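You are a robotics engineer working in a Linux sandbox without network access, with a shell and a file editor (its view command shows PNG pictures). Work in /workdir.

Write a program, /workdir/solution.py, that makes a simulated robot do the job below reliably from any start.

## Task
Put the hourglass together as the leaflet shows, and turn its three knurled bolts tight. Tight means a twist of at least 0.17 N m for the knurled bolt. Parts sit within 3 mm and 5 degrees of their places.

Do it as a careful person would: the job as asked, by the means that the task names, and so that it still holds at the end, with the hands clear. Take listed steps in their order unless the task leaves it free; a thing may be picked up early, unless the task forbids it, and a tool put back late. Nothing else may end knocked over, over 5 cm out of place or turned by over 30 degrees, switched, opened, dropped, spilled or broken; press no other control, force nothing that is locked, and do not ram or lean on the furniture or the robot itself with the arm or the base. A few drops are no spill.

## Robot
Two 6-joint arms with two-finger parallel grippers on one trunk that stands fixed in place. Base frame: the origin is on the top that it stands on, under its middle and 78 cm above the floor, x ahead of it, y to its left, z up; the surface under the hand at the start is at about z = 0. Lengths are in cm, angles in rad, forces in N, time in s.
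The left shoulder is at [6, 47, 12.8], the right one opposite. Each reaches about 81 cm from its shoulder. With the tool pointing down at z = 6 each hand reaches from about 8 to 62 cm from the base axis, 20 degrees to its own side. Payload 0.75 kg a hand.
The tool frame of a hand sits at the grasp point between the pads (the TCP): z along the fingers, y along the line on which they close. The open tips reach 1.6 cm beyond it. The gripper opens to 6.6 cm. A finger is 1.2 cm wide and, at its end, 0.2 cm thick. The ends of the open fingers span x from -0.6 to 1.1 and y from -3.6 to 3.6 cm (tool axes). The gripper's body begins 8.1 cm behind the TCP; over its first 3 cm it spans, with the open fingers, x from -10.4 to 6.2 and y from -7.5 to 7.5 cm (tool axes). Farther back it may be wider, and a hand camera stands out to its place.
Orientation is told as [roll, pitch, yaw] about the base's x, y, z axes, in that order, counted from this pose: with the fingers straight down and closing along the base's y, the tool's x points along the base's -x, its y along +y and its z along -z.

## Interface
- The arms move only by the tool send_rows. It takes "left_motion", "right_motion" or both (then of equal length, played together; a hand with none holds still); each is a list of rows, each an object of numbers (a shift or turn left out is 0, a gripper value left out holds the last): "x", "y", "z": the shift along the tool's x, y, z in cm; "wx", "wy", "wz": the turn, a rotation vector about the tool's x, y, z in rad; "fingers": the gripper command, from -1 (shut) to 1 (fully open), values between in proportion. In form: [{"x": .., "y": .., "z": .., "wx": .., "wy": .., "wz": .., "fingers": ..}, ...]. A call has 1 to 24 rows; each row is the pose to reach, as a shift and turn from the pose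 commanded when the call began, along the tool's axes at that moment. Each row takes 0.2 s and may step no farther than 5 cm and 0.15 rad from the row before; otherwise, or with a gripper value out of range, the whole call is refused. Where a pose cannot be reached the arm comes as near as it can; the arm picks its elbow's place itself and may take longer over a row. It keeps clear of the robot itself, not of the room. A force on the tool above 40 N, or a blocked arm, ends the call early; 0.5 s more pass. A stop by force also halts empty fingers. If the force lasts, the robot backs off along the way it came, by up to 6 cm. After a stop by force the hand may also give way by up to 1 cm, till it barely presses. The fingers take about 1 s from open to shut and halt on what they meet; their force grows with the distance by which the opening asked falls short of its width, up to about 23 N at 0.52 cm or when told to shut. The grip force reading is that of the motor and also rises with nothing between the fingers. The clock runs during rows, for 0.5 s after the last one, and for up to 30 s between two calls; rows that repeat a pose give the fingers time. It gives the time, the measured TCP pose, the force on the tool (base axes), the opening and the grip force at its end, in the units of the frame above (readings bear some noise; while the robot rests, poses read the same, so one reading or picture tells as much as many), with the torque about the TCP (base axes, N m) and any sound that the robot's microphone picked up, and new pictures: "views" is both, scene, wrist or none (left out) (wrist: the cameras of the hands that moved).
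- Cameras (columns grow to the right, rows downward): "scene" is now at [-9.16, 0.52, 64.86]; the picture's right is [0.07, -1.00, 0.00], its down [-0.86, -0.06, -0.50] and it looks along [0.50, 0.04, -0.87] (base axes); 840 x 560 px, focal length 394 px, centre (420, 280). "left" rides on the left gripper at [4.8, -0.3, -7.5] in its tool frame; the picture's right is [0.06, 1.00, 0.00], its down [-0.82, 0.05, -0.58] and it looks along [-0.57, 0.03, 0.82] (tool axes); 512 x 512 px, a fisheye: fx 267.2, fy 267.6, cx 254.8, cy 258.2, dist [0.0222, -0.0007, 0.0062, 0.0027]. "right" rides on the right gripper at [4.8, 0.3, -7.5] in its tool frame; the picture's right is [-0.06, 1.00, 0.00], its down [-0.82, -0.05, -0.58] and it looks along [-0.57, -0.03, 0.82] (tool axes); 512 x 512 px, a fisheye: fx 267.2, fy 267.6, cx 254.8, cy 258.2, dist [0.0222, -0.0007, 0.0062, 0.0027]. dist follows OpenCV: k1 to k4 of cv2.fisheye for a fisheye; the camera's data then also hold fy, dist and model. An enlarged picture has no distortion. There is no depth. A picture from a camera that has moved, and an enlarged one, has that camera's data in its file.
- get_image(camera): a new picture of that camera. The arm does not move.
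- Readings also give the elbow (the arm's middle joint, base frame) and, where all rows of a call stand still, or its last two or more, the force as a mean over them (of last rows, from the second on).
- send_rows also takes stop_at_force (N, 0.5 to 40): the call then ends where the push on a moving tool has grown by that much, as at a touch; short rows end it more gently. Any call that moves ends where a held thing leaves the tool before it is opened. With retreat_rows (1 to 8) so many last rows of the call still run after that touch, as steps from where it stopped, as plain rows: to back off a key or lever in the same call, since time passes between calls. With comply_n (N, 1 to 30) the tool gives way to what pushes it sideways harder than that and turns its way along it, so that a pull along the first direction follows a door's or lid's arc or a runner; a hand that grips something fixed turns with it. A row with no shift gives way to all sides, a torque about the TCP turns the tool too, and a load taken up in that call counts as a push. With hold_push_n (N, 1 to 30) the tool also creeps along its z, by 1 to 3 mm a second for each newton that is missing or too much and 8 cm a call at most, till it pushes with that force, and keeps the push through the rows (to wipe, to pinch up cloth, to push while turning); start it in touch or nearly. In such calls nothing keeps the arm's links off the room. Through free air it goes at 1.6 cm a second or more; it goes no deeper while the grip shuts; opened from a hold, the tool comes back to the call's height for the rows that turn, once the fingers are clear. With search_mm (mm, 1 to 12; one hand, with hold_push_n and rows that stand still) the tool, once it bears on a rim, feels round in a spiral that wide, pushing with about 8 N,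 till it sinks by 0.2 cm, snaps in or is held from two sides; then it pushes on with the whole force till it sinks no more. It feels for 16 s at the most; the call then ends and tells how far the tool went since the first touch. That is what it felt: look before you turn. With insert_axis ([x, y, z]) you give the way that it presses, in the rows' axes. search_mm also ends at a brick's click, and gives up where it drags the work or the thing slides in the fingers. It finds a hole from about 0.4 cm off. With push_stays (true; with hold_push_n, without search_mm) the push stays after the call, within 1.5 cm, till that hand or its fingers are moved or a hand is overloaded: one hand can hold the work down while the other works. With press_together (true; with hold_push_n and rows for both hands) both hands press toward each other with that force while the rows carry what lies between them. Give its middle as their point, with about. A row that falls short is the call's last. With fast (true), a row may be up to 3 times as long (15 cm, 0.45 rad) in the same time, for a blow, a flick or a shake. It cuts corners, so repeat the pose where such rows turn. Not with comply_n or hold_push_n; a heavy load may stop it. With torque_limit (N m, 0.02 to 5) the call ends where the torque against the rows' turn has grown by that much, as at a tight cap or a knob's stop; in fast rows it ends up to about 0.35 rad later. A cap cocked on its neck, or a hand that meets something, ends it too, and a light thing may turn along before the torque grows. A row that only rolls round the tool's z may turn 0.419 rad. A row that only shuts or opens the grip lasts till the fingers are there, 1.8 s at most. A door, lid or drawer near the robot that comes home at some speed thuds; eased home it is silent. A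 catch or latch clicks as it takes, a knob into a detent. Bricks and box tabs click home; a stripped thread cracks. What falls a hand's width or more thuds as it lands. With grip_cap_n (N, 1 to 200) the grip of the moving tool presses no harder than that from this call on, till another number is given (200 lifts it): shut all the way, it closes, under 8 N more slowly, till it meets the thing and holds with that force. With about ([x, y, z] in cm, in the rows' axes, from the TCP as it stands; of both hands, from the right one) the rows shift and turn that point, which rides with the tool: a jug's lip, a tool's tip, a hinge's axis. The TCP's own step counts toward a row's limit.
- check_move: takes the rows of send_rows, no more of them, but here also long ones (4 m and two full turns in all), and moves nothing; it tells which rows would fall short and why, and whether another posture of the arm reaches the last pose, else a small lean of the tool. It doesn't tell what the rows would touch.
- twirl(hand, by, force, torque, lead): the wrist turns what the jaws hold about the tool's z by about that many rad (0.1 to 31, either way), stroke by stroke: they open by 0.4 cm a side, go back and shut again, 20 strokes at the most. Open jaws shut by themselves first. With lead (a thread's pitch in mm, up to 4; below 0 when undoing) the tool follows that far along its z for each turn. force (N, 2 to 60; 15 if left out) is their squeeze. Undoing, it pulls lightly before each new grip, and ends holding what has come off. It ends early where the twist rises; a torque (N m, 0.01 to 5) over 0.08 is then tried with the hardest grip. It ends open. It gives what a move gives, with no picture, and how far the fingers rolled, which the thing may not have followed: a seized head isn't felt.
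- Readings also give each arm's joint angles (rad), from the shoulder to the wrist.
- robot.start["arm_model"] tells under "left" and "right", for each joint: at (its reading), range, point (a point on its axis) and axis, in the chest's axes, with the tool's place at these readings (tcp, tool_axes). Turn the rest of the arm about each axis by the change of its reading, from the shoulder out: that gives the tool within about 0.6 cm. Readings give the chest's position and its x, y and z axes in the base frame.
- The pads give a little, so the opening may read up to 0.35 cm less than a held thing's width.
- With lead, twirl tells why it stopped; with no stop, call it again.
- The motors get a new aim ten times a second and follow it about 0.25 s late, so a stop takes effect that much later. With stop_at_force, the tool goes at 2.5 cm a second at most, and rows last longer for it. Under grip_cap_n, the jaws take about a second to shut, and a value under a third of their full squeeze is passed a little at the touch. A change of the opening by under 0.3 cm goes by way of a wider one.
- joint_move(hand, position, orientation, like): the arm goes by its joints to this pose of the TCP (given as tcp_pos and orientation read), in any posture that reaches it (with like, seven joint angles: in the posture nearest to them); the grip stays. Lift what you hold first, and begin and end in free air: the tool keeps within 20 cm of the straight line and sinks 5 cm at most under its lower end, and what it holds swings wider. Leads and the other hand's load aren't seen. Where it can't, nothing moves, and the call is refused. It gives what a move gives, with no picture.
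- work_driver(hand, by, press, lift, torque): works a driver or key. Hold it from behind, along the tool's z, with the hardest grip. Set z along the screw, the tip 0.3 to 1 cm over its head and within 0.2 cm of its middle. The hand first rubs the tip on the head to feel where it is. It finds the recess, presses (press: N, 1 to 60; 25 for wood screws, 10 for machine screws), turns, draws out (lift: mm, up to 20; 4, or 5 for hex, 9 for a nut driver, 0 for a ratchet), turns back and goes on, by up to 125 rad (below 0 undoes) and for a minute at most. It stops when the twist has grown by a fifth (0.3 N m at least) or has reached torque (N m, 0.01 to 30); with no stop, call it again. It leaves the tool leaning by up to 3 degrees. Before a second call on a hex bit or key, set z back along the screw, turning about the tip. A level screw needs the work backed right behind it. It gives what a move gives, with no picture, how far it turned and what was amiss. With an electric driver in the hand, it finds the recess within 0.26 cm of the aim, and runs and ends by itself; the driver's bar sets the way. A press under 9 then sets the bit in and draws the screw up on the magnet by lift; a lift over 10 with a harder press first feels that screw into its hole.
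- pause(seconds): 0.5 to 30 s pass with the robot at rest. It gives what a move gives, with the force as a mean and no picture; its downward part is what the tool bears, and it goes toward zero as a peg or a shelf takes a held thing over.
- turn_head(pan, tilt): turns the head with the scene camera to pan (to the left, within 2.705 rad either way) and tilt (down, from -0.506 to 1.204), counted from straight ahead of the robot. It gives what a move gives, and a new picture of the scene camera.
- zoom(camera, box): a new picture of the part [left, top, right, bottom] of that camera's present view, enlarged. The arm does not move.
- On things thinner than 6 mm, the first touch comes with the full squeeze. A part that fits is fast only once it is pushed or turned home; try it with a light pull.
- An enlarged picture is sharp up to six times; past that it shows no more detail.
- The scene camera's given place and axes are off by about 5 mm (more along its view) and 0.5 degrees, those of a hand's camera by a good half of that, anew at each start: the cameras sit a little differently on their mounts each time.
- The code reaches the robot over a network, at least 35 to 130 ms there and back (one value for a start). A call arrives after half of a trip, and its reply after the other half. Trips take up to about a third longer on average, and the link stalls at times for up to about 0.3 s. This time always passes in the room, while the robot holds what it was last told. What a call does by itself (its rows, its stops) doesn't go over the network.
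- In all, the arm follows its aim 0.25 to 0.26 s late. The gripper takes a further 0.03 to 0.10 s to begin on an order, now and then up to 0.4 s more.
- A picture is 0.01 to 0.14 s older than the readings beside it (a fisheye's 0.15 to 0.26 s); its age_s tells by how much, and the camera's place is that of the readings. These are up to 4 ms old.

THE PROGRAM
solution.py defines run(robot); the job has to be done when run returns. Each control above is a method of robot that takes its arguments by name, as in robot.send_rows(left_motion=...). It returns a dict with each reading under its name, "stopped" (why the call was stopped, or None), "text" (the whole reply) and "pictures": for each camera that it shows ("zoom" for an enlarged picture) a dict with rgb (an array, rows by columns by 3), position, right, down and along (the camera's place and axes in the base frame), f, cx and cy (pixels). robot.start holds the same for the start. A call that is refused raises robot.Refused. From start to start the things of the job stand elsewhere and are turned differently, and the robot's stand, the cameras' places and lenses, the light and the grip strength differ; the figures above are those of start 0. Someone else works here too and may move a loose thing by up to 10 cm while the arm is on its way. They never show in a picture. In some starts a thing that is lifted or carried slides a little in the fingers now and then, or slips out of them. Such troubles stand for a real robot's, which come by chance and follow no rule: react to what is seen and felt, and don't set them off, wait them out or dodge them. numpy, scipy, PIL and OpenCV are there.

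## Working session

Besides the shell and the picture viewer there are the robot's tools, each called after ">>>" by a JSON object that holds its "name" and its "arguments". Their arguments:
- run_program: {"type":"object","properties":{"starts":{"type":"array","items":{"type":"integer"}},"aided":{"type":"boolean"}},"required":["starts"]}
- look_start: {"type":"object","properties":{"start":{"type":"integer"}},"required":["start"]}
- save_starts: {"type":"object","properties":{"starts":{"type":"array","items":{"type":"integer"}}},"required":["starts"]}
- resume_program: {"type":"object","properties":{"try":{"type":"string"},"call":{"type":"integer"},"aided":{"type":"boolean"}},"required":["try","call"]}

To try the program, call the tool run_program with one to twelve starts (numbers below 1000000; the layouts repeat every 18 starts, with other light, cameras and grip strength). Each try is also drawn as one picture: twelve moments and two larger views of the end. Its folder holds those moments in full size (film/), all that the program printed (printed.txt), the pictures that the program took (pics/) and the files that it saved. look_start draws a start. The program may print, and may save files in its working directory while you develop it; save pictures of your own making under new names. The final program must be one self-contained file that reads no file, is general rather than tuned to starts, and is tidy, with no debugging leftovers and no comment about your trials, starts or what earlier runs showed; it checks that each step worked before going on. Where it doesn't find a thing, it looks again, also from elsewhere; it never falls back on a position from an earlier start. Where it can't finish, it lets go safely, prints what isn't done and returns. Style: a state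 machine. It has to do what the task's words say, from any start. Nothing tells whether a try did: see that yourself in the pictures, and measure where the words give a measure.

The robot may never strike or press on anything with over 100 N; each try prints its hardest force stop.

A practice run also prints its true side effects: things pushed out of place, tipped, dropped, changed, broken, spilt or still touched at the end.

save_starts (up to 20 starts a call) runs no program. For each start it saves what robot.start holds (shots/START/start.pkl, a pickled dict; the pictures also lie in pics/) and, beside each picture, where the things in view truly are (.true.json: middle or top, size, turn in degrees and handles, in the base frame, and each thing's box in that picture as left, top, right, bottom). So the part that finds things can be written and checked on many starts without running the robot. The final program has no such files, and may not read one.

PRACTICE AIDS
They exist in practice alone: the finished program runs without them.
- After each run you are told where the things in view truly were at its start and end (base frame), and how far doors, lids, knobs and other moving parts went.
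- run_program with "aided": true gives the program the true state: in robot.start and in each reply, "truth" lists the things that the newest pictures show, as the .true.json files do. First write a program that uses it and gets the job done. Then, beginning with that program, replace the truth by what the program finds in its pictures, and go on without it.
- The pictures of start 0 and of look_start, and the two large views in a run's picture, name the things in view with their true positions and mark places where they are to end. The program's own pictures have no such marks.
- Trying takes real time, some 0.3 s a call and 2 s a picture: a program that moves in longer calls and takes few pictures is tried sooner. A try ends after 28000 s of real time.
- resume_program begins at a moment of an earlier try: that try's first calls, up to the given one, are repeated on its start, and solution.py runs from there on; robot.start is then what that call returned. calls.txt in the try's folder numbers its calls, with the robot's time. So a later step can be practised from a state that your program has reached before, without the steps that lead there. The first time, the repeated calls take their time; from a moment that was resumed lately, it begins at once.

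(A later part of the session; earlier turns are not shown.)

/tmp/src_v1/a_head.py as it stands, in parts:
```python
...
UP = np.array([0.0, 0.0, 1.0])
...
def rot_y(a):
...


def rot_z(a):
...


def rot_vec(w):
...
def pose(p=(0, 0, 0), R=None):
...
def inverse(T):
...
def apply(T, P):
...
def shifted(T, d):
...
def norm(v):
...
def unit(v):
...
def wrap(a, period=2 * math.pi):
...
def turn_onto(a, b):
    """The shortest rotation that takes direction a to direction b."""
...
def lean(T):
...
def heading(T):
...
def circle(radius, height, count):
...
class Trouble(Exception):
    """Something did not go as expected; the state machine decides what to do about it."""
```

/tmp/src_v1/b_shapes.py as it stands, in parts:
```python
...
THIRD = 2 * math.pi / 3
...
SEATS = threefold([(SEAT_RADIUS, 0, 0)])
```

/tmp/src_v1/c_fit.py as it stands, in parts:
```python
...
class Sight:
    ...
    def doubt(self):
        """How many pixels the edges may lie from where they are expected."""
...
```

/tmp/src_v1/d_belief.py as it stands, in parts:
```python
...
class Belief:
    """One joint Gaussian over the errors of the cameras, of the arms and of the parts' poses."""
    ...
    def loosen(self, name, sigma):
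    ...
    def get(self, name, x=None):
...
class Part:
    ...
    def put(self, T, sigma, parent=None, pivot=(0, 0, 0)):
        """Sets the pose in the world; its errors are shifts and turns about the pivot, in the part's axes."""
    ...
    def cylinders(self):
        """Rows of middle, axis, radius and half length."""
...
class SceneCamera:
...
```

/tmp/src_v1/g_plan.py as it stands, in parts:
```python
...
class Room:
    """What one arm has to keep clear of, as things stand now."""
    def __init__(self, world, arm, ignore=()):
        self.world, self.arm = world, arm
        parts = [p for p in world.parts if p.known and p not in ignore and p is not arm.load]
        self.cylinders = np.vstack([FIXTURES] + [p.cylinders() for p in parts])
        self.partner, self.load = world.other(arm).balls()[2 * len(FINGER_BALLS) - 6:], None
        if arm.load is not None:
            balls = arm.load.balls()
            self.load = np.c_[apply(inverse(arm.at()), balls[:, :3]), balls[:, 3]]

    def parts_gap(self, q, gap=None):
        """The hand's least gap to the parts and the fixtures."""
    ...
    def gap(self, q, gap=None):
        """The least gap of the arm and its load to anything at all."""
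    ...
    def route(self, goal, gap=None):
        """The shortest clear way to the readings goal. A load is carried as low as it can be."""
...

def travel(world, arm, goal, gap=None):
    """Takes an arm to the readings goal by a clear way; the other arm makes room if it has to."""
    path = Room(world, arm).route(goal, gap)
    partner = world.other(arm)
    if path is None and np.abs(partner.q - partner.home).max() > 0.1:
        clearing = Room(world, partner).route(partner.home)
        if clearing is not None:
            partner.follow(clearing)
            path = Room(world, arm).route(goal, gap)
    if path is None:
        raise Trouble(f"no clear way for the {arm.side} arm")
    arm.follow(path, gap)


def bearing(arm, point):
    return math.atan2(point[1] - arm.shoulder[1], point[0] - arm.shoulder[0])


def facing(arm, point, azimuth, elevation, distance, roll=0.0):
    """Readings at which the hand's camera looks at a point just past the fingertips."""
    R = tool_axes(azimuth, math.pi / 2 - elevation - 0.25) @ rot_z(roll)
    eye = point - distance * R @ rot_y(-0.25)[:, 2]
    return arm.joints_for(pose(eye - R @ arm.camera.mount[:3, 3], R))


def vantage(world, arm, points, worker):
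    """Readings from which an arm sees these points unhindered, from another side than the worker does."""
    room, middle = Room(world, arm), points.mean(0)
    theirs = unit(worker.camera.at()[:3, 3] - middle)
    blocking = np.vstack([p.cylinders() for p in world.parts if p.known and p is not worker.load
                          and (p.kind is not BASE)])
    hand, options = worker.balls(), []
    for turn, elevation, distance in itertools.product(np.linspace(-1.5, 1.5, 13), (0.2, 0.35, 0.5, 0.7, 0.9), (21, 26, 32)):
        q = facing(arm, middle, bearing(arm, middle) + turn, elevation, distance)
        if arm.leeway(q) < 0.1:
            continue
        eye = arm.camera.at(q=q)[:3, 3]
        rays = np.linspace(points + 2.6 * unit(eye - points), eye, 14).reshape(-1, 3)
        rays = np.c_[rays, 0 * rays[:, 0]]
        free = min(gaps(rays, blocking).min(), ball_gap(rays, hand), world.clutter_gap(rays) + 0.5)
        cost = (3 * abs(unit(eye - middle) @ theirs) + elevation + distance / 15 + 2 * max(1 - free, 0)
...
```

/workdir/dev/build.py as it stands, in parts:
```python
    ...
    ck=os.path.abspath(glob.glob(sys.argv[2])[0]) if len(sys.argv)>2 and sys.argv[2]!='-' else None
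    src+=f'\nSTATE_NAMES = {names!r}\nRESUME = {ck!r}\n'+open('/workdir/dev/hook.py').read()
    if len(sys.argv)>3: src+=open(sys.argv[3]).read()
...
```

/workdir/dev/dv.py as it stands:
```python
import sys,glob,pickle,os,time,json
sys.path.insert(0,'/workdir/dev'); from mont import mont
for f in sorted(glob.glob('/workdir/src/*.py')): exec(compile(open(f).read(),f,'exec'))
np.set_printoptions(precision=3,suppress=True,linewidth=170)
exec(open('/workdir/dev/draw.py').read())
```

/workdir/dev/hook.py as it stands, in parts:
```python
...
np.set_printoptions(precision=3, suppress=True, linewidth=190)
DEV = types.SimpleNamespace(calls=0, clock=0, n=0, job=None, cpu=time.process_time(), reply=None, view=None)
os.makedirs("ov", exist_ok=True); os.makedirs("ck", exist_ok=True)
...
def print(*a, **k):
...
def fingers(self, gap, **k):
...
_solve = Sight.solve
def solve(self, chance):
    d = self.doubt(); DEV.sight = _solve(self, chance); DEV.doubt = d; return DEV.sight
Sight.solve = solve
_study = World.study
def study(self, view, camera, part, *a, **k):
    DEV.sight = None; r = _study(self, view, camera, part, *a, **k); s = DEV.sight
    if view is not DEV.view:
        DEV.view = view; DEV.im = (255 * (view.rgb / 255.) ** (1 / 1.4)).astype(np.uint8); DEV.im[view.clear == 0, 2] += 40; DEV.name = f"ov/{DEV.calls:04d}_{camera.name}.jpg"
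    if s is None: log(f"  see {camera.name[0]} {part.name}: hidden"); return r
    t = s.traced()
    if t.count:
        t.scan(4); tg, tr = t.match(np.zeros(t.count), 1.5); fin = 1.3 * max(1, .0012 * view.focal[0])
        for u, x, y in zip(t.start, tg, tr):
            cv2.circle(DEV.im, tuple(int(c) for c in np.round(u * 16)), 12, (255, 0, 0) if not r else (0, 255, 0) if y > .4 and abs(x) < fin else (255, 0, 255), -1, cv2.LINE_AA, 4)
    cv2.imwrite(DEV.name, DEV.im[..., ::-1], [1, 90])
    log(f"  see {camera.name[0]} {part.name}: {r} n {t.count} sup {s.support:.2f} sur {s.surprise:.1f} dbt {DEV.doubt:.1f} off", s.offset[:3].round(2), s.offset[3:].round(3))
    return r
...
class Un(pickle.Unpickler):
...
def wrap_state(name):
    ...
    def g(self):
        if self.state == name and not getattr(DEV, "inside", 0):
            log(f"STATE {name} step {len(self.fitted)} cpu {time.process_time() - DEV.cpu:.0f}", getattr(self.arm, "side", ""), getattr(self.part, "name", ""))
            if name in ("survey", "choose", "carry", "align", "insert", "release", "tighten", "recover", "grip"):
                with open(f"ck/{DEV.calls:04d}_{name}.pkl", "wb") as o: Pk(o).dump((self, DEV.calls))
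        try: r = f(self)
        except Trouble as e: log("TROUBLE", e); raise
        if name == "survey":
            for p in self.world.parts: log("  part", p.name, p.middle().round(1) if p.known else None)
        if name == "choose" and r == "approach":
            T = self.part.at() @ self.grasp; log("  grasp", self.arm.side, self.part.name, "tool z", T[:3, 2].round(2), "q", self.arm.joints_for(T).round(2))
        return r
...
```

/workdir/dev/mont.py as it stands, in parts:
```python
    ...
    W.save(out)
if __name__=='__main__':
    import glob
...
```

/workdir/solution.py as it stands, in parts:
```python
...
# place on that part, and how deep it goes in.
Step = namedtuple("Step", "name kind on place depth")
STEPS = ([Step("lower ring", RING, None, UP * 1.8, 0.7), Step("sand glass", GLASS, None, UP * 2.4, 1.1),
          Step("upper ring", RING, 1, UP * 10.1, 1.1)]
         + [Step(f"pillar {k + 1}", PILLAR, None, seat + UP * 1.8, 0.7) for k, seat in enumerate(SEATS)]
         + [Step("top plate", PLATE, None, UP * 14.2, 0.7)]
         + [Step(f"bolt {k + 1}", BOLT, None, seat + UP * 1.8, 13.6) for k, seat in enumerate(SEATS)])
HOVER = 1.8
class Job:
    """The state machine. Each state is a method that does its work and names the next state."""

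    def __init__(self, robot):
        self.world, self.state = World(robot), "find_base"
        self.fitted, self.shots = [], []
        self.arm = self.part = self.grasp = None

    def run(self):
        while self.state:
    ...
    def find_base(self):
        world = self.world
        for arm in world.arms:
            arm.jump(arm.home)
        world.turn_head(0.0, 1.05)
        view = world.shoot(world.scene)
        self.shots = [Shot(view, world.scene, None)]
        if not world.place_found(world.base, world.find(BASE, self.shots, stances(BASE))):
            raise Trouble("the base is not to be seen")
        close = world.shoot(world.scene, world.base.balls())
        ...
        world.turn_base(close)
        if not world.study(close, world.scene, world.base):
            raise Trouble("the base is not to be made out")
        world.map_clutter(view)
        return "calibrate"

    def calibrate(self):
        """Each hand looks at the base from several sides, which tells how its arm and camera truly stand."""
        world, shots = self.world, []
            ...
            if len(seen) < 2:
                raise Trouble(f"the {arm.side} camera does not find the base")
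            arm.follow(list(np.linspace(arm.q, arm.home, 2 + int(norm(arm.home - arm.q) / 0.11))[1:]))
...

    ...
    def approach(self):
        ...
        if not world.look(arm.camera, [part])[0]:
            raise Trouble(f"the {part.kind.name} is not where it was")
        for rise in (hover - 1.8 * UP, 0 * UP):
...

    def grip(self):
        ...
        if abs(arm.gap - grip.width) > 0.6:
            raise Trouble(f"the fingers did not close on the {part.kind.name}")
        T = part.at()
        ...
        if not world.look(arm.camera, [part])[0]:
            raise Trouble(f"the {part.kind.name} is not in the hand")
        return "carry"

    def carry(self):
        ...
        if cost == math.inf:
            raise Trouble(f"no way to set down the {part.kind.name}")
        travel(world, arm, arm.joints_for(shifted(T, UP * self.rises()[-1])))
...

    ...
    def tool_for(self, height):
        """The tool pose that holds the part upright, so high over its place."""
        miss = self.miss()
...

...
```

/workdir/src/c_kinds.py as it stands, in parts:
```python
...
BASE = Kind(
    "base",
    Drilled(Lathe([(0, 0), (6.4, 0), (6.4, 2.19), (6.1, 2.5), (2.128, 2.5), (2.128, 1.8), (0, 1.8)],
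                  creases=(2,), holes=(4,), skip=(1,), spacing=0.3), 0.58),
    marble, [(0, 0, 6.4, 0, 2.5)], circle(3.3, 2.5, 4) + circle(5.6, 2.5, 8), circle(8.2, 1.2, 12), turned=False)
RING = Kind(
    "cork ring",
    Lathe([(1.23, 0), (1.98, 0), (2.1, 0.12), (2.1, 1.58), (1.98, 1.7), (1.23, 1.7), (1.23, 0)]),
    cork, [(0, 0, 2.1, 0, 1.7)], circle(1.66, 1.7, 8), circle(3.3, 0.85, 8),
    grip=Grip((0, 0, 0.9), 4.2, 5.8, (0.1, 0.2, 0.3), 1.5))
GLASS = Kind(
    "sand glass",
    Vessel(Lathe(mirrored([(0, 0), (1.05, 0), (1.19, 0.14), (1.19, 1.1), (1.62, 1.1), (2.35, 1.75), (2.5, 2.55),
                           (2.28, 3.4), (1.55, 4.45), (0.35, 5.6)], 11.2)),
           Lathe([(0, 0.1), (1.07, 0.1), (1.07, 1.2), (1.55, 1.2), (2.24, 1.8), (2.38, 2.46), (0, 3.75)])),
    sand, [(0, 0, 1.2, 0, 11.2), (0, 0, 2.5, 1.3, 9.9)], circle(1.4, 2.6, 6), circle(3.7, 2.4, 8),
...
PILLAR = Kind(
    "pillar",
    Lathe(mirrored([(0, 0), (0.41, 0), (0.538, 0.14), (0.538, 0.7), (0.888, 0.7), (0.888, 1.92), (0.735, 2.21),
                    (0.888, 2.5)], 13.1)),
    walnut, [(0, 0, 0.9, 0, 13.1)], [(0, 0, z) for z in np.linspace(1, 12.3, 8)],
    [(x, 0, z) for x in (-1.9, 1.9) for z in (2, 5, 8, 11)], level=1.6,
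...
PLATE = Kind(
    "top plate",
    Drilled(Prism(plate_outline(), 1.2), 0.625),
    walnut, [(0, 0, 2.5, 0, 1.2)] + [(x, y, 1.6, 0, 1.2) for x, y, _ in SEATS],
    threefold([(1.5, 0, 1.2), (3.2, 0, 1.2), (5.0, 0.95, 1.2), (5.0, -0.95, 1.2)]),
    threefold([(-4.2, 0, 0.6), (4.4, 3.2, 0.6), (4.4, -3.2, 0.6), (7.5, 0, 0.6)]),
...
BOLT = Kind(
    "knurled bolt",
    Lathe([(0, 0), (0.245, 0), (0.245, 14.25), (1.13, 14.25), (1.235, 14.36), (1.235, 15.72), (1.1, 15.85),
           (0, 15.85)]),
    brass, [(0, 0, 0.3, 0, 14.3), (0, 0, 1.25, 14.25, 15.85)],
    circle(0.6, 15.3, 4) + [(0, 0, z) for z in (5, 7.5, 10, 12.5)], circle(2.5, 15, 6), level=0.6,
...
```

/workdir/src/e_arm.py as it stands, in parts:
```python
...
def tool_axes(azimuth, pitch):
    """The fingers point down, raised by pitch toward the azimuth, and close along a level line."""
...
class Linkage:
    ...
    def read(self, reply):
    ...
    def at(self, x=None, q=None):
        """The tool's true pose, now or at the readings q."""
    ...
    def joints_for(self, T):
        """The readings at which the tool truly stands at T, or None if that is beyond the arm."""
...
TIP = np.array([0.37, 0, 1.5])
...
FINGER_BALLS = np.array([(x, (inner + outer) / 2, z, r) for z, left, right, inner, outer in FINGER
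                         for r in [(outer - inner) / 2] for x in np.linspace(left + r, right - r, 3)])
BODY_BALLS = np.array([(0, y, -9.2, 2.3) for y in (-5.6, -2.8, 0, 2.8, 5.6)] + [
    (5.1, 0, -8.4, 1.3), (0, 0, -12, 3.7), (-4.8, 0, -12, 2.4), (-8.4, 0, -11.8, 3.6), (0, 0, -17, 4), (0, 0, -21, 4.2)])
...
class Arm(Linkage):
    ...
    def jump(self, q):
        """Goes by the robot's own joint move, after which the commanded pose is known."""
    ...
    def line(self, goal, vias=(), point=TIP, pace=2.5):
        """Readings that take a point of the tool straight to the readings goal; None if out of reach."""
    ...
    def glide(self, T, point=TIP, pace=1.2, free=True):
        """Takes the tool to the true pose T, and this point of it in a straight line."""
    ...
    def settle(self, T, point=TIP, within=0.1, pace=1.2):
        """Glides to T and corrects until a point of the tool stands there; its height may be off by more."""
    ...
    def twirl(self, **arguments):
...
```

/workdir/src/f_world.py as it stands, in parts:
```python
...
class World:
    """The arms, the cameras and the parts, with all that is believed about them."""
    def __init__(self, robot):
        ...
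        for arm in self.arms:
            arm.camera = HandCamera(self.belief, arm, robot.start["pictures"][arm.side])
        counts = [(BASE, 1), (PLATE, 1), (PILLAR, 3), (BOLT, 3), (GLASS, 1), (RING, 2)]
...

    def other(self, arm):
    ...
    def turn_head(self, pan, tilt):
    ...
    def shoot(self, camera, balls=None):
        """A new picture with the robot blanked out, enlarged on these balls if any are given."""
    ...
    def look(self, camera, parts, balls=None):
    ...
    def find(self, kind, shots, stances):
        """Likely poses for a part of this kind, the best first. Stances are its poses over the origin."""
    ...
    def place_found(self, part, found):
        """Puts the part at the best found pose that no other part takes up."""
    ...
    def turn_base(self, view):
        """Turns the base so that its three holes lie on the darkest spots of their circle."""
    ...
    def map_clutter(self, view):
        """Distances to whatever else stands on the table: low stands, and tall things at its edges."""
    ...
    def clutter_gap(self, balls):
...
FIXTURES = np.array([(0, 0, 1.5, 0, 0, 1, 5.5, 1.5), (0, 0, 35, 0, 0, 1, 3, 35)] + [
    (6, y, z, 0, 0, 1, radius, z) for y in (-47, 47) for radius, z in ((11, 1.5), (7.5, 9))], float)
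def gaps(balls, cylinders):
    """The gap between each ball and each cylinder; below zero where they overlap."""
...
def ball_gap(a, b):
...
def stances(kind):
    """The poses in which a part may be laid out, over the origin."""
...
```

```bash
cd /workdir; python3 - <<'E'
p='src/g_plan.py'; s=open(p).read()
s=s.replace("self.partner, self.load = world.other(arm).balls()[2 * len(FINGER_BALLS) - 6:], None","self.partner, self.load = world.other(arm).balls(), None")
i=s.index('def travel(')
s=s[:i]+'''def travel(world, arm, goal, gap=None):
    """Takes an arm to the readings goal by a clear way; the other arm makes room if it has to."""
    if goal is None:
        raise Trouble(f"the {arm.side} arm cannot reach")
    if arm.adrift and Room(world, arm).gap(arm.q) > 1.5:
        arm.jump(arm.q)
    path, partner = Room(world, arm).route(goal, gap), world.other(arm)
    if path is None and np.abs(partner.q - partner.home).max() > 0.1:
        clearing = Room(world, partner).route(partner.home)
        if clearing is not None:
            partner.follow(clearing)
            path = Room(world, arm).route(goal, gap)
    if path is None:
        raise Trouble(f"no clear way for the {arm.side} arm")
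    arm.follow(path, gap)


def withdraw(world, arm, distance):
    """Draws the open fingers up or back from what stands between them."""
    room, T, options = Room(world, arm), arm.at(), []
    for way, tilt, share in itertools.product((UP, unit(UP - T[:3, 2]), -T[:3, 2]), (0, 0.15, -0.15, 0.3), (1, 0.6)):
        goal = arm.joints_for(shifted(T @ pose(TIP, rot_y(-tilt)) @ pose(-TIP), way * distance * share))
        path = arm.line(goal, pace=0.9) if arm.leeway(goal) > 0.03 else None
        if path is not None:
            clear = np.array([room.gap(q) for q in path])
            options.append((np.minimum(clear, 2).mean() + 3 * min(clear.min(), 0.5) - abs(tilt) + share, path))
    if not options:
        raise Trouble(f"the {arm.side} arm cannot draw back")
    arm.follow(max(options, key=lambda option: option[0])[1])


def bearing(arm, point):
    return math.atan2(point[1] - arm.shoulder[1], point[0] - arm.shoulder[0])


def facing(arm, point, turn, elevation, distance, roll=0.0):
    """Readings at which the hand's camera looks past the fingertips at a point, turned from its bearing."""
    R = tool_axes(bearing(arm, point) + turn, math.pi / 2 - elevation - 0.25) @ rot_z(roll)
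    eye = point - distance * R @ rot_y(-0.25)[:, 2]
    return arm.joints_for(pose(eye - R @ arm.camera.mount[:3, 3], R))


def vantages(world, arm, points, worker):
    """Readings from which an arm sees these points well, from another side than the worker; the best first."""
    room, middle = Room(world, arm), points.mean(0)
    theirs = unit(worker.camera.at()[:3, 3] - middle)
    blocking = np.vstack([FIXTURES] + [p.cylinders() for p in world.parts[1:] if p.known and p is not worker.load])
    hand, options = worker.balls(), []
    for view in itertools.product(np.linspace(-1.5, 1.5, 13), (0.2, 0.35, 0.5, 0.7, 0.9), (21, 26, 32)):
        q = facing(arm, middle, *view)
        if arm.leeway(q) < 0.1:
            continue
        eye = arm.camera.at(q=q)[:3, 3]
        rays = np.linspace(points + 2.6 * unit(eye - points), eye, 14).reshape(-1, 3)
        rays = np.c_[rays, 0 * rays[:, 0]]
        free = min(gaps(rays, blocking).min(), ball_gap(rays, hand), world.clutter_gap(rays) + 0.5)
        cost = (3 * abs(unit(eye - middle) @ theirs) + view[1] + view[2] / 15 + 2 * max(1 - free, 0)
                + 0.5 * np.abs(q - arm.q).max())
        options.append((cost, q))
    for _, q in sorted(options, key=lambda option: option[0]):
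        if room.gap(q, 6.6) > 3 and ball_gap(arm.balls(q, 6.6), hand) > 7:
            yield q


def post_watcher(world, worker, points):
    """Sends the other arm to watch these points, if there is a place and a way for it."""
    arm = world.other(worker)
    if arm.adrift and Room(world, arm).gap(arm.q) > 1.5:
        arm.jump(arm.q)
    for q in itertools.islice(vantages(world, arm, points, worker), 4):
        path = Room(world, arm).route(q, 6.6)
        if path is not None:
            return arm.follow(path, 6.6)


def grasps(part):
    """Poses of the tool that hold a part, in the part's frame, with their pitch. A lying part is held askew."""
    kind, tilt = part.kind, lean(part.at())
    pitches = kind.grip.pitches * (tilt < 0.9) + (0.75, 0.95, 1.15) * (tilt > 0.2)
    turns = [(a, 0) for a in np.linspace(0, 2 * math.pi, 24, False)] if kind.turned else \\
        list(itertools.product((0, THIRD, -THIRD), (0, math.pi)))
    for pitch, (about_part, about_grip) in itertools.product(pitches, turns):
        s = math.sin(pitch)
        hold = pose(kind.grip.point + UP * 0.5 * s, tool_axes(about_grip, pitch)) @ pose(UP * 0.7 * s * s - TIP)
        yield pitch, pose(R=rot_z(about_part)) @ hold


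def hover_over(part, grasp):
    """How far the tool must rise from this grasp to be well above the part."""
    balls = part.balls()
    return (balls[:, 2] + balls[:, 3]).max() - apply(part.at() @ grasp, TIP)[2] + 2.5


def awkwardness(room, T, rises, gap, least=0.1):
    """How poor the tool pose T is, with these rises above it; infinite if it will not do at all."""
    arm = room.arm
    path = [arm.joints_for(shifted(T, UP * rise)) for rise in rises]
    leeway = min(arm.leeway(q) for q in path)
    if leeway < 0.5 * least + 0.04:
        return math.inf
    balls = arm.balls(path[0], gap)
    clear = min(room.parts_gap(q, gap) for q in path)
    if clear < least or (balls[:, 2] - balls[:, 3]).min() < -0.1:
        return math.inf
    body = gaps(balls[-len(BODY_BALLS) - 6:], room.cylinders).min()
    return (3 * max(1.5 - clear, 0) + max(3 - body, 0) + max(1.5 - room.world.clutter_gap(balls), 0)
            + 10 * max(0.2 - leeway, 0) + 0.25 * abs(path[0][5]) + 0.5 * abs(path[0][3]) + 2 * max(0.6 - path[0][4], 0))


def best_spin(room, kind, goal, grasp, rises, least=0.1):
    """The cost and the tool pose of the best way to hold a part at its goal."""
    poses = [goal @ pose(R=rot_z(a)) @ grasp for a in np.linspace(0, 2 * math.pi, 24 if kind.turned else 3, False)]
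    return min(((awkwardness(room, T, rises, kind.grip.width + 1.2, least), T) for T in poses), key=lambda o: o[0])


def plan_grasp(world, parts, goal, rises):
    """The part, the arm and the grasp with which one of these parts is best taken to its goal."""
    best, kind = (math.inf, None), parts[0].kind
    for arm in world.arms:
        placing = {}
        for part in parts:
            room = Room(world, arm, [part])
            for pitch, grasp in grasps(part):
                hover = max(hover_over(part, grasp), kind.grip.rise)
                cost = awkwardness(room, part.at() @ grasp, (0, hover), kind.grip.opening)
                if cost < best[0]:
                    key = pitch if kind.turned else grasp.tobytes()
                    if key not in placing:
                        placing[key] = best_spin(room, kind, goal, grasp, rises, -0.05)[0]
                    cost += placing[key] + 0.02 * norm(part.middle() - goal[:3, 3])
                    best = min(best, (cost, (part, arm, grasp)), key=lambda o: o[0])
    if best[1] is None:
        raise Trouble(f"no way to take the {kind.name} to its place")
    return best[1]


def plan_turning(world, bolt):
    """The arm and the tool's axes for turning a bolt from above; the tool leans only if it must."""
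    options, head = [], apply(bolt.at(), HEAD_GRIP)
    for arm, pitch, turn in itertools.product(world.arms, (0, 0.025, 0.05, 0.08, 0.12), (0, 0.6, -0.6)):
        R = tool_axes(bearing(arm, head), pitch) @ rot_z(turn)
        high = arm.joints_for(pose(head + 3.5 * UP, tool_axes(bearing(arm, head), pitch + 0.15) @ rot_z(turn)))
        leeway = min(arm.leeway(arm.joints_for(pose(head + 0.3 * UP, R))), arm.leeway(high))
        if leeway > 0.03:
            options.append((40 * pitch + 3 * max(0.35 - leeway, 0) + 0.2 * abs(turn), arm, R))
    if not options:
        raise Trouble(f"no way to turn the {bolt.name}")
    return min(options, key=lambda option: option[0])[1:]
'''
open(p,'w').write(s)
p='src/c_kinds.py'; s=open(p).read()
s=s.rstrip()+'''
HEAD_GRIP = UP * 16.05


'''
open(p,'w').write(s)
E
cat > src/h_job.py <<'E'


# ---------------------------------------------------------------------------- the job

# One step of the leaflet: the kind of part, the step whose part guides it (None: the base), its place
# on that part, and how deep it goes in.
Step = namedtuple("Step", "name kind on place depth")
STEPS = ([Step("lower ring", RING, None, UP * 1.8, 0.7), Step("sand glass", GLASS, None, UP * 2.4, 1.1),
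          Step("upper ring", RING, 1, UP * 10.1, 1.1)]
         + [Step(f"pillar {k + 1}", PILLAR, None, seat + UP * 1.8, 0.7) for k, seat in enumerate(SEATS)]
         + [Step("top plate", PLATE, None, UP * 14.2, 0.7)]
         + [Step(f"bolt {k + 1}", BOLT, 3 + k, UP * 0, 13.6) for k in range(3)])
HOVER = 1.8
NUDGES = [np.zeros(3), np.zeros(3)] + [np.array(p) for p in circle(0.1, 0, 4)]
VIEWS = ((0, 0.95, 41, 0), (0.7, 0.8, 42, 0), (0, 1.15, 33, 0.9), (0, 1.15, 33, -0.9), (-0.7, 0.8, 42, 0), (0, 0.65, 46, 0))


class Job:
    """The state machine. Each state is a method that does its work and names the next state."""

    def __init__(self, robot):
        self.world, self.state = World(robot), "find_base"
        self.fitted, self.tight, self.shots = [None] * len(STEPS), set(), []
        self.index = self.pecks = 0
        self.arm = self.part = self.grasp = None

    def run(self):
        while self.state:
            self.state = getattr(self, self.state)()

    @property
    def step(self):
        return STEPS[self.index]

    def support(self):
        return self.world.base if self.step.on is None else self.fitted[self.step.on]

    def goal(self):
        return self.support().at() @ pose(self.step.place)

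    def rises(self):
        return 0, self.step.depth / 2, self.step.depth + HOVER

    def miss(self):
        """The part's offset from its place, in the axes of that place."""
        return inverse(self.goal()) @ self.part.at()

    def upright(self):
        """The part's turn about its axis, with the lean taken out and its holes over the pillars."""
        R = self.miss()[:3, :3]
        R = turn_onto(R[:, 2], UP) @ R
        return R if self.part.kind.turned else rot_z(-wrap(heading(R), THIRD)) @ R

    def tool_for(self, height):
        """The tool pose that holds the part upright, so high over its place."""
        place = pose(UP * height + NUDGES[self.pecks % len(NUDGES)], self.upright())
        return self.goal() @ place @ inverse(self.part.at()) @ self.arm.at()

    def foot(self):
        """The held part's lower end, in the tool's frame."""
        return (inverse(self.arm.at()) @ self.part.at())[:3, 3]

    def watch(self):
        """Both hands look at the part and at what stands round its place."""
        world, part = self.world, self.part
        if self.arm.load is part:
            world.belief.loosen(part.name, [0.02, 0.02, 0.02, 0.006, 0.006, 0.003])
        high = part.kind in (PLATE, BOLT)
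        marks = [world.base] + [p for p in self.fitted if p is not None and p is not part
                                and (p.kind in (PILLAR, PLATE) if high else p is self.support())]
        balls = np.vstack([p.balls() for p in marks + [part]])
        level = self.goal()[2, 3] + self.step.depth
        balls = balls[balls[:, 2] > level - 6] if high else balls[balls[:, 2] < level + 5]
        return [world.look(arm.camera, marks + [part], balls)[-1] for arm in (self.arm, world.other(self.arm))]

    def find_base(self):
        world = self.world
        for arm in world.arms:
            arm.jump(arm.home)
        world.turn_head(0.0, 1.05)
        self.shots = [world.shoot(world.scene)]
        if not world.place_found(world.base, world.find(BASE, self.shots, stances(BASE))):
            raise Trouble("the base is not to be seen")
        close = world.shoot(world.scene, world.base.balls())
        world.study(close, world.base, least=0.3)
        world.turn_base(close.view)
        if not world.study(close, world.base):
            raise Trouble("the base is not to be made out")
        world.map_clutter(self.shots[0].view)
        return "calibrate"

    def calibrate(self):
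        """Each hand looks at the base from several sides, which tells how its arm and camera truly stand."""
        world, shots = self.world, []
        for arm in world.arms:
            seen = []
            for view in VIEWS:
                q = facing(arm, world.base.middle(), *view)
                if arm.leeway(q) < 0.06 or Room(world, arm).gap(q) < 4:
                    continue
                arm.follow(list(np.linspace(arm.q, q, 2 + int(norm(q - arm.q) / 0.11))[1:]), 6.6, free=False)
                seen.append(world.shoot(arm.camera))
                if not world.study(seen[-1], world.base):
                    seen.pop()
            if len(seen) < 2:
                raise Trouble(f"the {arm.side} camera does not find the base")
            arm.follow(list(np.linspace(arm.q, arm.home, 2 + int(norm(arm.home - arm.q) / 0.11))[1:]), free=False)
            shots.append(seen)
        self.shots += [shot for pair in itertools.zip_longest(*shots) for shot in pair if shot]
        return "survey"

    def survey(self):
        world = self.world
        for kind, parts in itertools.groupby(world.parts[1:], lambda p: p.kind):
            found = world.find(kind, self.shots, stances(kind))
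            for part in parts:
                world.place_found(part, found)
        world.map_clutter(self.shots[0].view)
        self.shots = []
        return "choose"

    def choose(self):
        if None not in self.fitted:
            return "choose_bolt"
        self.index, self.pecks = self.fitted.index(None), 0
        loose = [p for p in self.world.parts if p.kind is self.step.kind and p.known and p not in self.fitted]
        self.part, self.arm, self.grasp = plan_grasp(self.world, loose, self.goal(), self.rises())
        return "approach"

    def approach(self):
        world, arm, part = self.world, self.arm, self.part
        hover = hover_over(part, self.grasp)
        travel(world, arm, arm.joints_for(shifted(part.at() @ self.grasp, UP * hover)), part.kind.grip.opening)
        for rise, within in ((hover - 1.8, 0.2), (0, 0.15), (0, 0.1)):
            if not world.look(arm.camera, [part])[0]:
                raise Trouble(f"the {part.kind.name} is not where it was")
            arm.settle(shifted(part.at() @ self.grasp, UP * rise), within=within)
        return "grip"

    def grip(self):
        world, arm, part, grip = self.world, self.arm, self.part, self.part.kind.grip
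        arm.fingers(0.0)
        if abs(arm.gap - grip.width) > 0.6:
            raise Trouble(f"the fingers did not close on the {part.kind.name}")
        part.put(part.at(), [0.12, 0.12, 0.1, 0.03, 0.03, 0.01 if part.kind.turned else 0.04], arm, grip.point)
        arm.load = part
        arm.glide(shifted(arm.at(), UP * (grip.rise + 0.3)), self.foot(), pace=0.8)
        if not world.look(arm.camera, [part])[0]:
            raise Trouble(f"the {part.kind.name} is not in the hand")
        return "carry"

    def carry(self):
        world, arm, part = self.world, self.arm, self.part
        cost, T = best_spin(Room(world, arm), part.kind, self.goal(), inverse(part.at()) @ arm.at(), self.rises(), -0.3)
        if cost == math.inf:
            raise Trouble(f"no way to set down the {part.kind.name}")
        travel(world, arm, arm.joints_for(shifted(T, UP * self.rises()[-1])))
        post_watcher(world, arm, self.goal()[:3, 3] + np.outer(self.step.depth + np.array([0.2, 1.5]), UP))
        self.watch()
        return "align"

    def align(self):
        for height, within in ((0.8, 0.15), (0.35, 0.07), (0.35, 0.07), (0.35, 0.09)):
            self.arm.settle(self.tool_for(self.step.depth + height), self.foot(), within, pace=0.7)
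            self.watch()
            left = inverse(self.arm.at()) @ self.tool_for(self.step.depth + 0.35)
            if height < 0.5 and norm(apply(left, self.foot()) - self.foot()) < 0.25 and \
                    norm(self.miss()[:2, 3] - NUDGES[self.pecks % len(NUDGES)][:2]) < within + 0.02:
                break
        return "insert"

    def insert(self):
        depth = self.step.depth
        for height in (depth - 1.5, depth - 5, 3, 0) if depth > 3 else (0,):
            for push in (0.1, 0.4):
                self.arm.glide(self.tool_for(height - push), self.foot(), pace=0.5, free=False)
                if self.miss()[2, 3] < height + 0.1:
                    break
            self.watch()
            if self.miss()[2, 3] > height + 0.25:
                return "peck"
        return "release"

    def peck(self):
        self.pecks += 1
        if self.pecks >= len(NUDGES):
            raise Trouble(f"the {self.step.name} does not go in")
        self.arm.glide(self.tool_for(self.step.depth + 0.6), self.foot(), pace=0.7, free=False)
        self.watch()
        return "align"

    def release(self):
        world, arm, part = self.world, self.arm, self.part
        T, arm.load = part.at(), None
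        part.put(T, [0.1, 0.1, 0.1, 0.02, 0.02, 0.01], self.support())
        arm.fingers(part.kind.grip.width + 1.2)
        withdraw(world, arm, hover_over(part, inverse(T) @ arm.at()))
        self.watch()
        tilt = 0.004 if part.kind is PILLAR else 0.002
        part.put(self.goal() @ pose(R=self.upright()), [0.03, 0.03, 0.05, tilt, tilt, 0.01], self.support())
        self.fitted[self.index] = part
        return "choose"

    def choose_bolt(self):
        loose = [i for i, step in enumerate(STEPS) if step.kind is BOLT and i not in self.tight]
        if not loose:
            return "finish"
        self.index, self.pecks, self.part = loose[0], 0, self.fitted[loose[0]]
        self.arm, self.grasp = plan_turning(self.world, self.part)
        return "reach_head"

    def reach_head(self):
        world, arm, bolt, R = self.world, self.arm, self.part, self.grasp
        head = apply(bolt.at(), HEAD_GRIP)
        tilted = rot_vec(-0.15 * rot_z(bearing(arm, head))[:, 1]) @ R
        travel(world, arm, arm.joints_for(pose(head + 3.5 * UP, tilted)), BOLT.grip.opening)
        post_watcher(world, arm, head + np.outer([-1.0, 0.0], UP))
        for within in (0.15, 0.08):
            self.watch()
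            arm.settle(pose(apply(bolt.at(), HEAD_GRIP), R), UP, within)
        return "tighten"

    def tighten(self):
        world, arm, bolt = self.world, self.arm, self.part
        for _ in range(5):
            arm.twirl(by=31, lead=0.8, torque=0.3)
            world.belief.loosen(bolt.name, [0.01, 0.01, 0.3, 0, 0, 0])
            self.watch()
            if self.miss()[2, 3] < -0.55:
                break
        self.tight.add(self.index)
        arm.fingers(BOLT.grip.opening)
        withdraw(world, arm, 4)
        return "choose_bolt"

    def finish(self):
        for arm in self.world.arms:
            travel(self.world, arm, arm.home)
        return None


def run(robot):
    Job(robot).run()
E
python3 - <<'E'
p='/workdir/dev/hook.py'; s=open(p).read()
s=s.replace('''def study(self, view, camera, part, *a, **k):
    DEV.sight = None; r = _study(self, view, camera, part, *a, **k); s = DEV.sight
''','''_absorb = Belief.absorb
def absorb(self, relation, slopes, sight): DEV.taken = sight; return _absorb(self, relation, slopes, sight)
Belief.absorb = absorb
def study(self, shot, part, *a, **k):
    view, camera = shot.view, shot.camera
    DEV.sights = []; DEV.taken = None; r = _study(self, shot, part, *a, **k); s = DEV.taken or (DEV.sights[0] if DEV.sights else None)
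    note = "" if len(DEV.sights) < 2 else ("JOLT from %.2f" if s is DEV.sights[1] else "(wide %.2f)") % DEV.sights[s is DEV.sights[0]].support
''')
s=s.replace('''    d = self.doubt(); DEV.sight = _solve(self, chance); DEV.doubt = d; return DEV.sight''','''    d = self.doubt(); s = _solve(self, chance); s.dbt = d; DEV.sights.append(s); return s''')
s=s.replace('dbt {DEV.doubt:.1f} off", s.offset[:3].round(2), s.offset[3:].round(3))','dbt {s.dbt:.1f} off", s.offset[:3].round(2), s.offset[3:].round(3), note)')
s=s.replace('view=None)','view=None, sights=[])')
s=s.replace('step {len(self.fitted)} cpu','step {self.index} cpu')
s=s.replace('"tighten", "recover", "grip")','"tighten", "recover", "grip", "choose_bolt")')
s=s.replace('''DEV.name = f"ov/{DEV.calls:04d}_{camera.name}.jpg"''','''DEV.name = f"ov/{DEV.calls:04d}_{camera.name}.jpg"; DEV.name = DEV.name if not os.path.exists(DEV.name) else DEV.name[:-4] + f"_{len(os.listdir('ov'))}.jpg"''')
open(p,'w').write(s)
E
cat > dev/t_plan.py <<'E'
# offline test of the planner on the true layouts
exec(open('/workdir/dev/dv.py').read())
def world_of(k):
    S=pickle.load(open(f'/workdir/shots/{k}/start.pkl','rb')); th=json.load(open(f'/workdir/shots/{k}/pics/000_scene.true.json'))['things']
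    class R:
        start=S
        class Refused(Exception): pass
        def get_image(s,camera): return S
    job=Job(R()); w=job.world; w.scene=SceneCamera(w.belief,S['pictures']['scene']); shot=w.shoot(w.scene)
    return job,w,shot,th
if __name__=='__main__':
  import glob
  for k in map(int,sys.argv[1:]):
    job,w,shot,th=world_of(k); print(k,[ (t['name'][:14],t.get('centre'),t.get('turn')) for t in th][:0])
    for kind,parts in itertools.groupby(w.parts,lambda p:p.kind):
        ts=[t for t in th if {'base':'hourglass base','cork ring':'cork ring','sand glass':'sand glass','pillar':'pillar','top plate':'top plate','knurled bolt':'knurled bolt'}[kind.name] in t['name']]
        for p,t in zip(parts,ts): p.put(pose(np.array(t['centre'])-kind.middle,rot_z(w.chance.uniform(0,7)*(not kind.turned))),[.01]*6)
    w.map_clutter(shot.view)
    for arm in w.arms:
        arm.q=arm.home; arm.adrift=False
        def follow(path,gap=None,free=True,arm=arm):
            arm.q=path[-1]; arm.gap=gap or arm.gap; arm.n=len(path)
        arm.follow=follow
    for i,st in enumerate(STEPS):
        t=time.time()
        try:
            job.index=i; loose=[p for p in w.parts if p.kind is st.kind and p.known and p not in job.fitted]
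            if not loose: print('  missing',st.name); p=[p for p in w.parts if p.kind is st.kind and p not in job.fitted][0]; p.put(job.goal(),[.01]*6); job.fitted[i]=p; continue
            job.choose(); a,p,g=job.arm,job.part,job.grasp
            travel(w,a,a.joints_for(shifted(p.at()@g,UP*hover_over(p,g))),st.kind.grip.opening); n1=a.n
            a.q=a.joints_for(p.at()@g); c1=Room(w,a,[p]).parts_gap(a.q); p.put(p.at(),[.01]*6,a); a.load=p; a.gap=st.kind.grip.width
            a.q=a.joints_for(shifted(a.at(),UP*(st.kind.grip.rise+.3))); job.watch=lambda:None; o=w.other(a); o.n=0
            job.carry(); n2=a.n; a.q=a.joints_for(job.tool_for(0)); q=a.q; c2=Room(w,a).parts_gap(a.q,a.gap+1.2); a.load=None; T=p.at(); p.put(T,[.01]*6); a.gap+=1.2
            withdraw(w,a,hover_over(p,inverse(T)@a.at())); job.fitted[i]=p
            print('  %-11s %s pitch %.2f clear %.1f %.1f rows %d %d watcher %d after %.1f  %.1fs'%(st.name,a.side[0],math.acos(-g[2,2]),c1,c2,n1,n2,o.n,Room(w,a).gap(a.q),time.time()-t),q.round(2))
        except Trouble as e:
            print('  FAIL',st.name,e); p=loose[0]; p.put(job.goal(),[.01]*6); job.fitted[i]=p
            for a in w.arms: a.q=a.home; a.load=None
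    for i in (7,8,9):
        try:
            a,R=plan_turning(w,job.fitted[i]); print('  turn',a.side[0],'lean %.3f'%math.acos(min(1,-R[2,2])),a.joints_for(pose(apply(job.fitted[i].at(),HEAD_GRIP),R)).round(2))
        except Trouble as e: print('  FAIL',e)
E
python3 dev/t_plan.py 0 8; python3 dev/t_plan.py $(seq 0 17) > /tmp/plan.txt; grep -c . /tmp/plan.txt; grep -E "^[0-9]|FAIL|watcher 0|lean 0.0[2-9]|lean 0.1" /tmp/plan.txt
```

```text
0 []
  lower ring  l pitch 0.20 clear 2.4 0.1 rows 21 13 watcher 28 after 2.4  1.6s [ 1.18  0.71  1.12 -0.03  1.11  0.15]
  sand glass  l pitch 0.20 clear 7.1 9.0 rows 18 21 watcher 3 after 2.4  0.7s [ 1.18  0.66  0.88 -0.03  1.41  0.14]
  upper ring  l pitch 0.30 clear 1.7 1.0 rows 24 28 watcher 6 after 2.3  1.1s [ 1.18  0.56  1.04 -0.04  1.25  0.15]
  pillar 1    l pitch 0.35 clear 2.7 1.1 rows 13 21 watcher 7 after 2.5  0.9s [ 1.14  0.77  0.74  0.22  1.36 -0.7 ]
  pillar 2    l pitch 0.50 clear 3.3 1.0 rows 19 24 watcher 4 after 2.6  0.9s [ 0.92  0.79  0.74  0.49  1.54 -1.43]
  pillar 3    l pitch 0.35 clear 19.0 1.8 rows 21 14 watcher 61 after 2.5  1.9s [ 1.26  0.39  1.38 -0.18  1.06  0.55]
  top plate   r pitch 0.20 clear 4.8 1.3 rows 39 12 watcher 14 after 2.4  1.6s [ 1.04  0.17  1.59  0.06  1.19 -0.3 ]
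  bolt 1      r pitch 0.40 clear 2.0 0.7 rows 10 13 watcher 9 after 2.3  0.8s [ 1.05 -0.02  1.81  0.    0.95 -0.  ]
  bolt 2      r pitch 0.40 clear 5.9 0.7 rows 8 15 watcher 4 after 2.3  0.6s [ 1.    0.23  1.48  0.02  1.03 -0.06]
  bolt 3      r pitch 0.40 clear 9.2 0.7 rows 13 18 watcher 4 after 2.3  0.6s [ 1.14  0.18  1.56  0.08  1.01 -0.21]
  turn r lean 0.000 [ 1.05  0.24  1.42  0.    1.48 -0.  ]
  turn r lean 0.000 [ 1.01  0.54  0.95  0.    1.65 -0.  ]
  turn l lean 0.000 [ 1.2   0.66  0.74 -0.    1.74  0.  ]
8 []
  lower ring  l pitch 0.20 clear 3.7 0.1 rows 15 16 watcher 30 after 2.4  1.0s [ 1.14  0.57  1.37 -0.02  1.    0.11]
  sand glass  r pitch 0.10 clear 5.7 8.0 rows 27 15 watcher 31 after 2.4  2.6s [ 1.12  0.49  1.15 -0.01  1.4   0.06]
  upper ring  l pitch 0.10 clear 2.3 1.0 rows 21 26 watcher 24 after 2.4  3.8s [ 1.13  0.58  0.99 -0.01  1.48  0.1 ]
  pillar 1    l pitch 0.35 clear 2.6 1.1 rows 17 20 watcher 23 after 2.5  1.1s [ 1.1   0.58  1.08  0.24  1.23 -0.77]
  pillar 2    l pitch 0.35 clear 3.2 1.4 rows 15 25 watcher 8 after 2.5  1.1s [ 0.92  0.73  0.81  0.35  1.64 -1.67]
  pillar 3    l pitch 0.35 clear 15.9 1.8 rows 24 11 watcher 55 after 2.5  1.7s [ 1.23  0.26  1.58 -0.18  0.99  0.53]
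  top plate   r pitch 0.30 clear 3.9 1.3 rows 38 13 watcher 15 after 2.4  3.0s [ 1.07  0.23  1.52  0.08  1.1  -0.27]
  bolt 1      r pitch 0.40 clear 1.5 0.7 rows 8 11 watcher 7 after 2.3  0.8s [ 1.1   0.11  1.65 -0.02  0.98  0.05]
  bolt 2      r pitch 0.55 clear 4.9 0.6 rows 6 14 watcher 4 after 2.3  0.6s [ 1.05  0.28  1.47  0.    0.85 -0.01]
  bolt 3      r pitch 0.40 clear 11.7 0.7 rows 10 18 watcher 4 after 2.3  0.7s [ 1.17  0.32  1.36  0.06  1.07 -0.16]
  turn r lean 0.000 [ 1.09  0.38  1.21  0.    1.55 -0.  ]
  turn l lean 0.000 [ 1.05  0.76  0.55 -0.    1.83  0.  ]
  turn l lean 0.000 [ 1.16  0.47  1.07 -0.    1.6  -0.  ]
252
0 []
1 []
2 []
3 []
4 []
5 []
6 []
7 []
8 []
9 []
10 []
11 []
12 []
  FAIL pillar 3 no clear way for the left arm
13 []
14 []
15 []
16 []
  FAIL pillar 2 no clear way for the right arm
17 []
```

```bash
cd /workdir; python3 dev/build.py dev
```

```text
None
```

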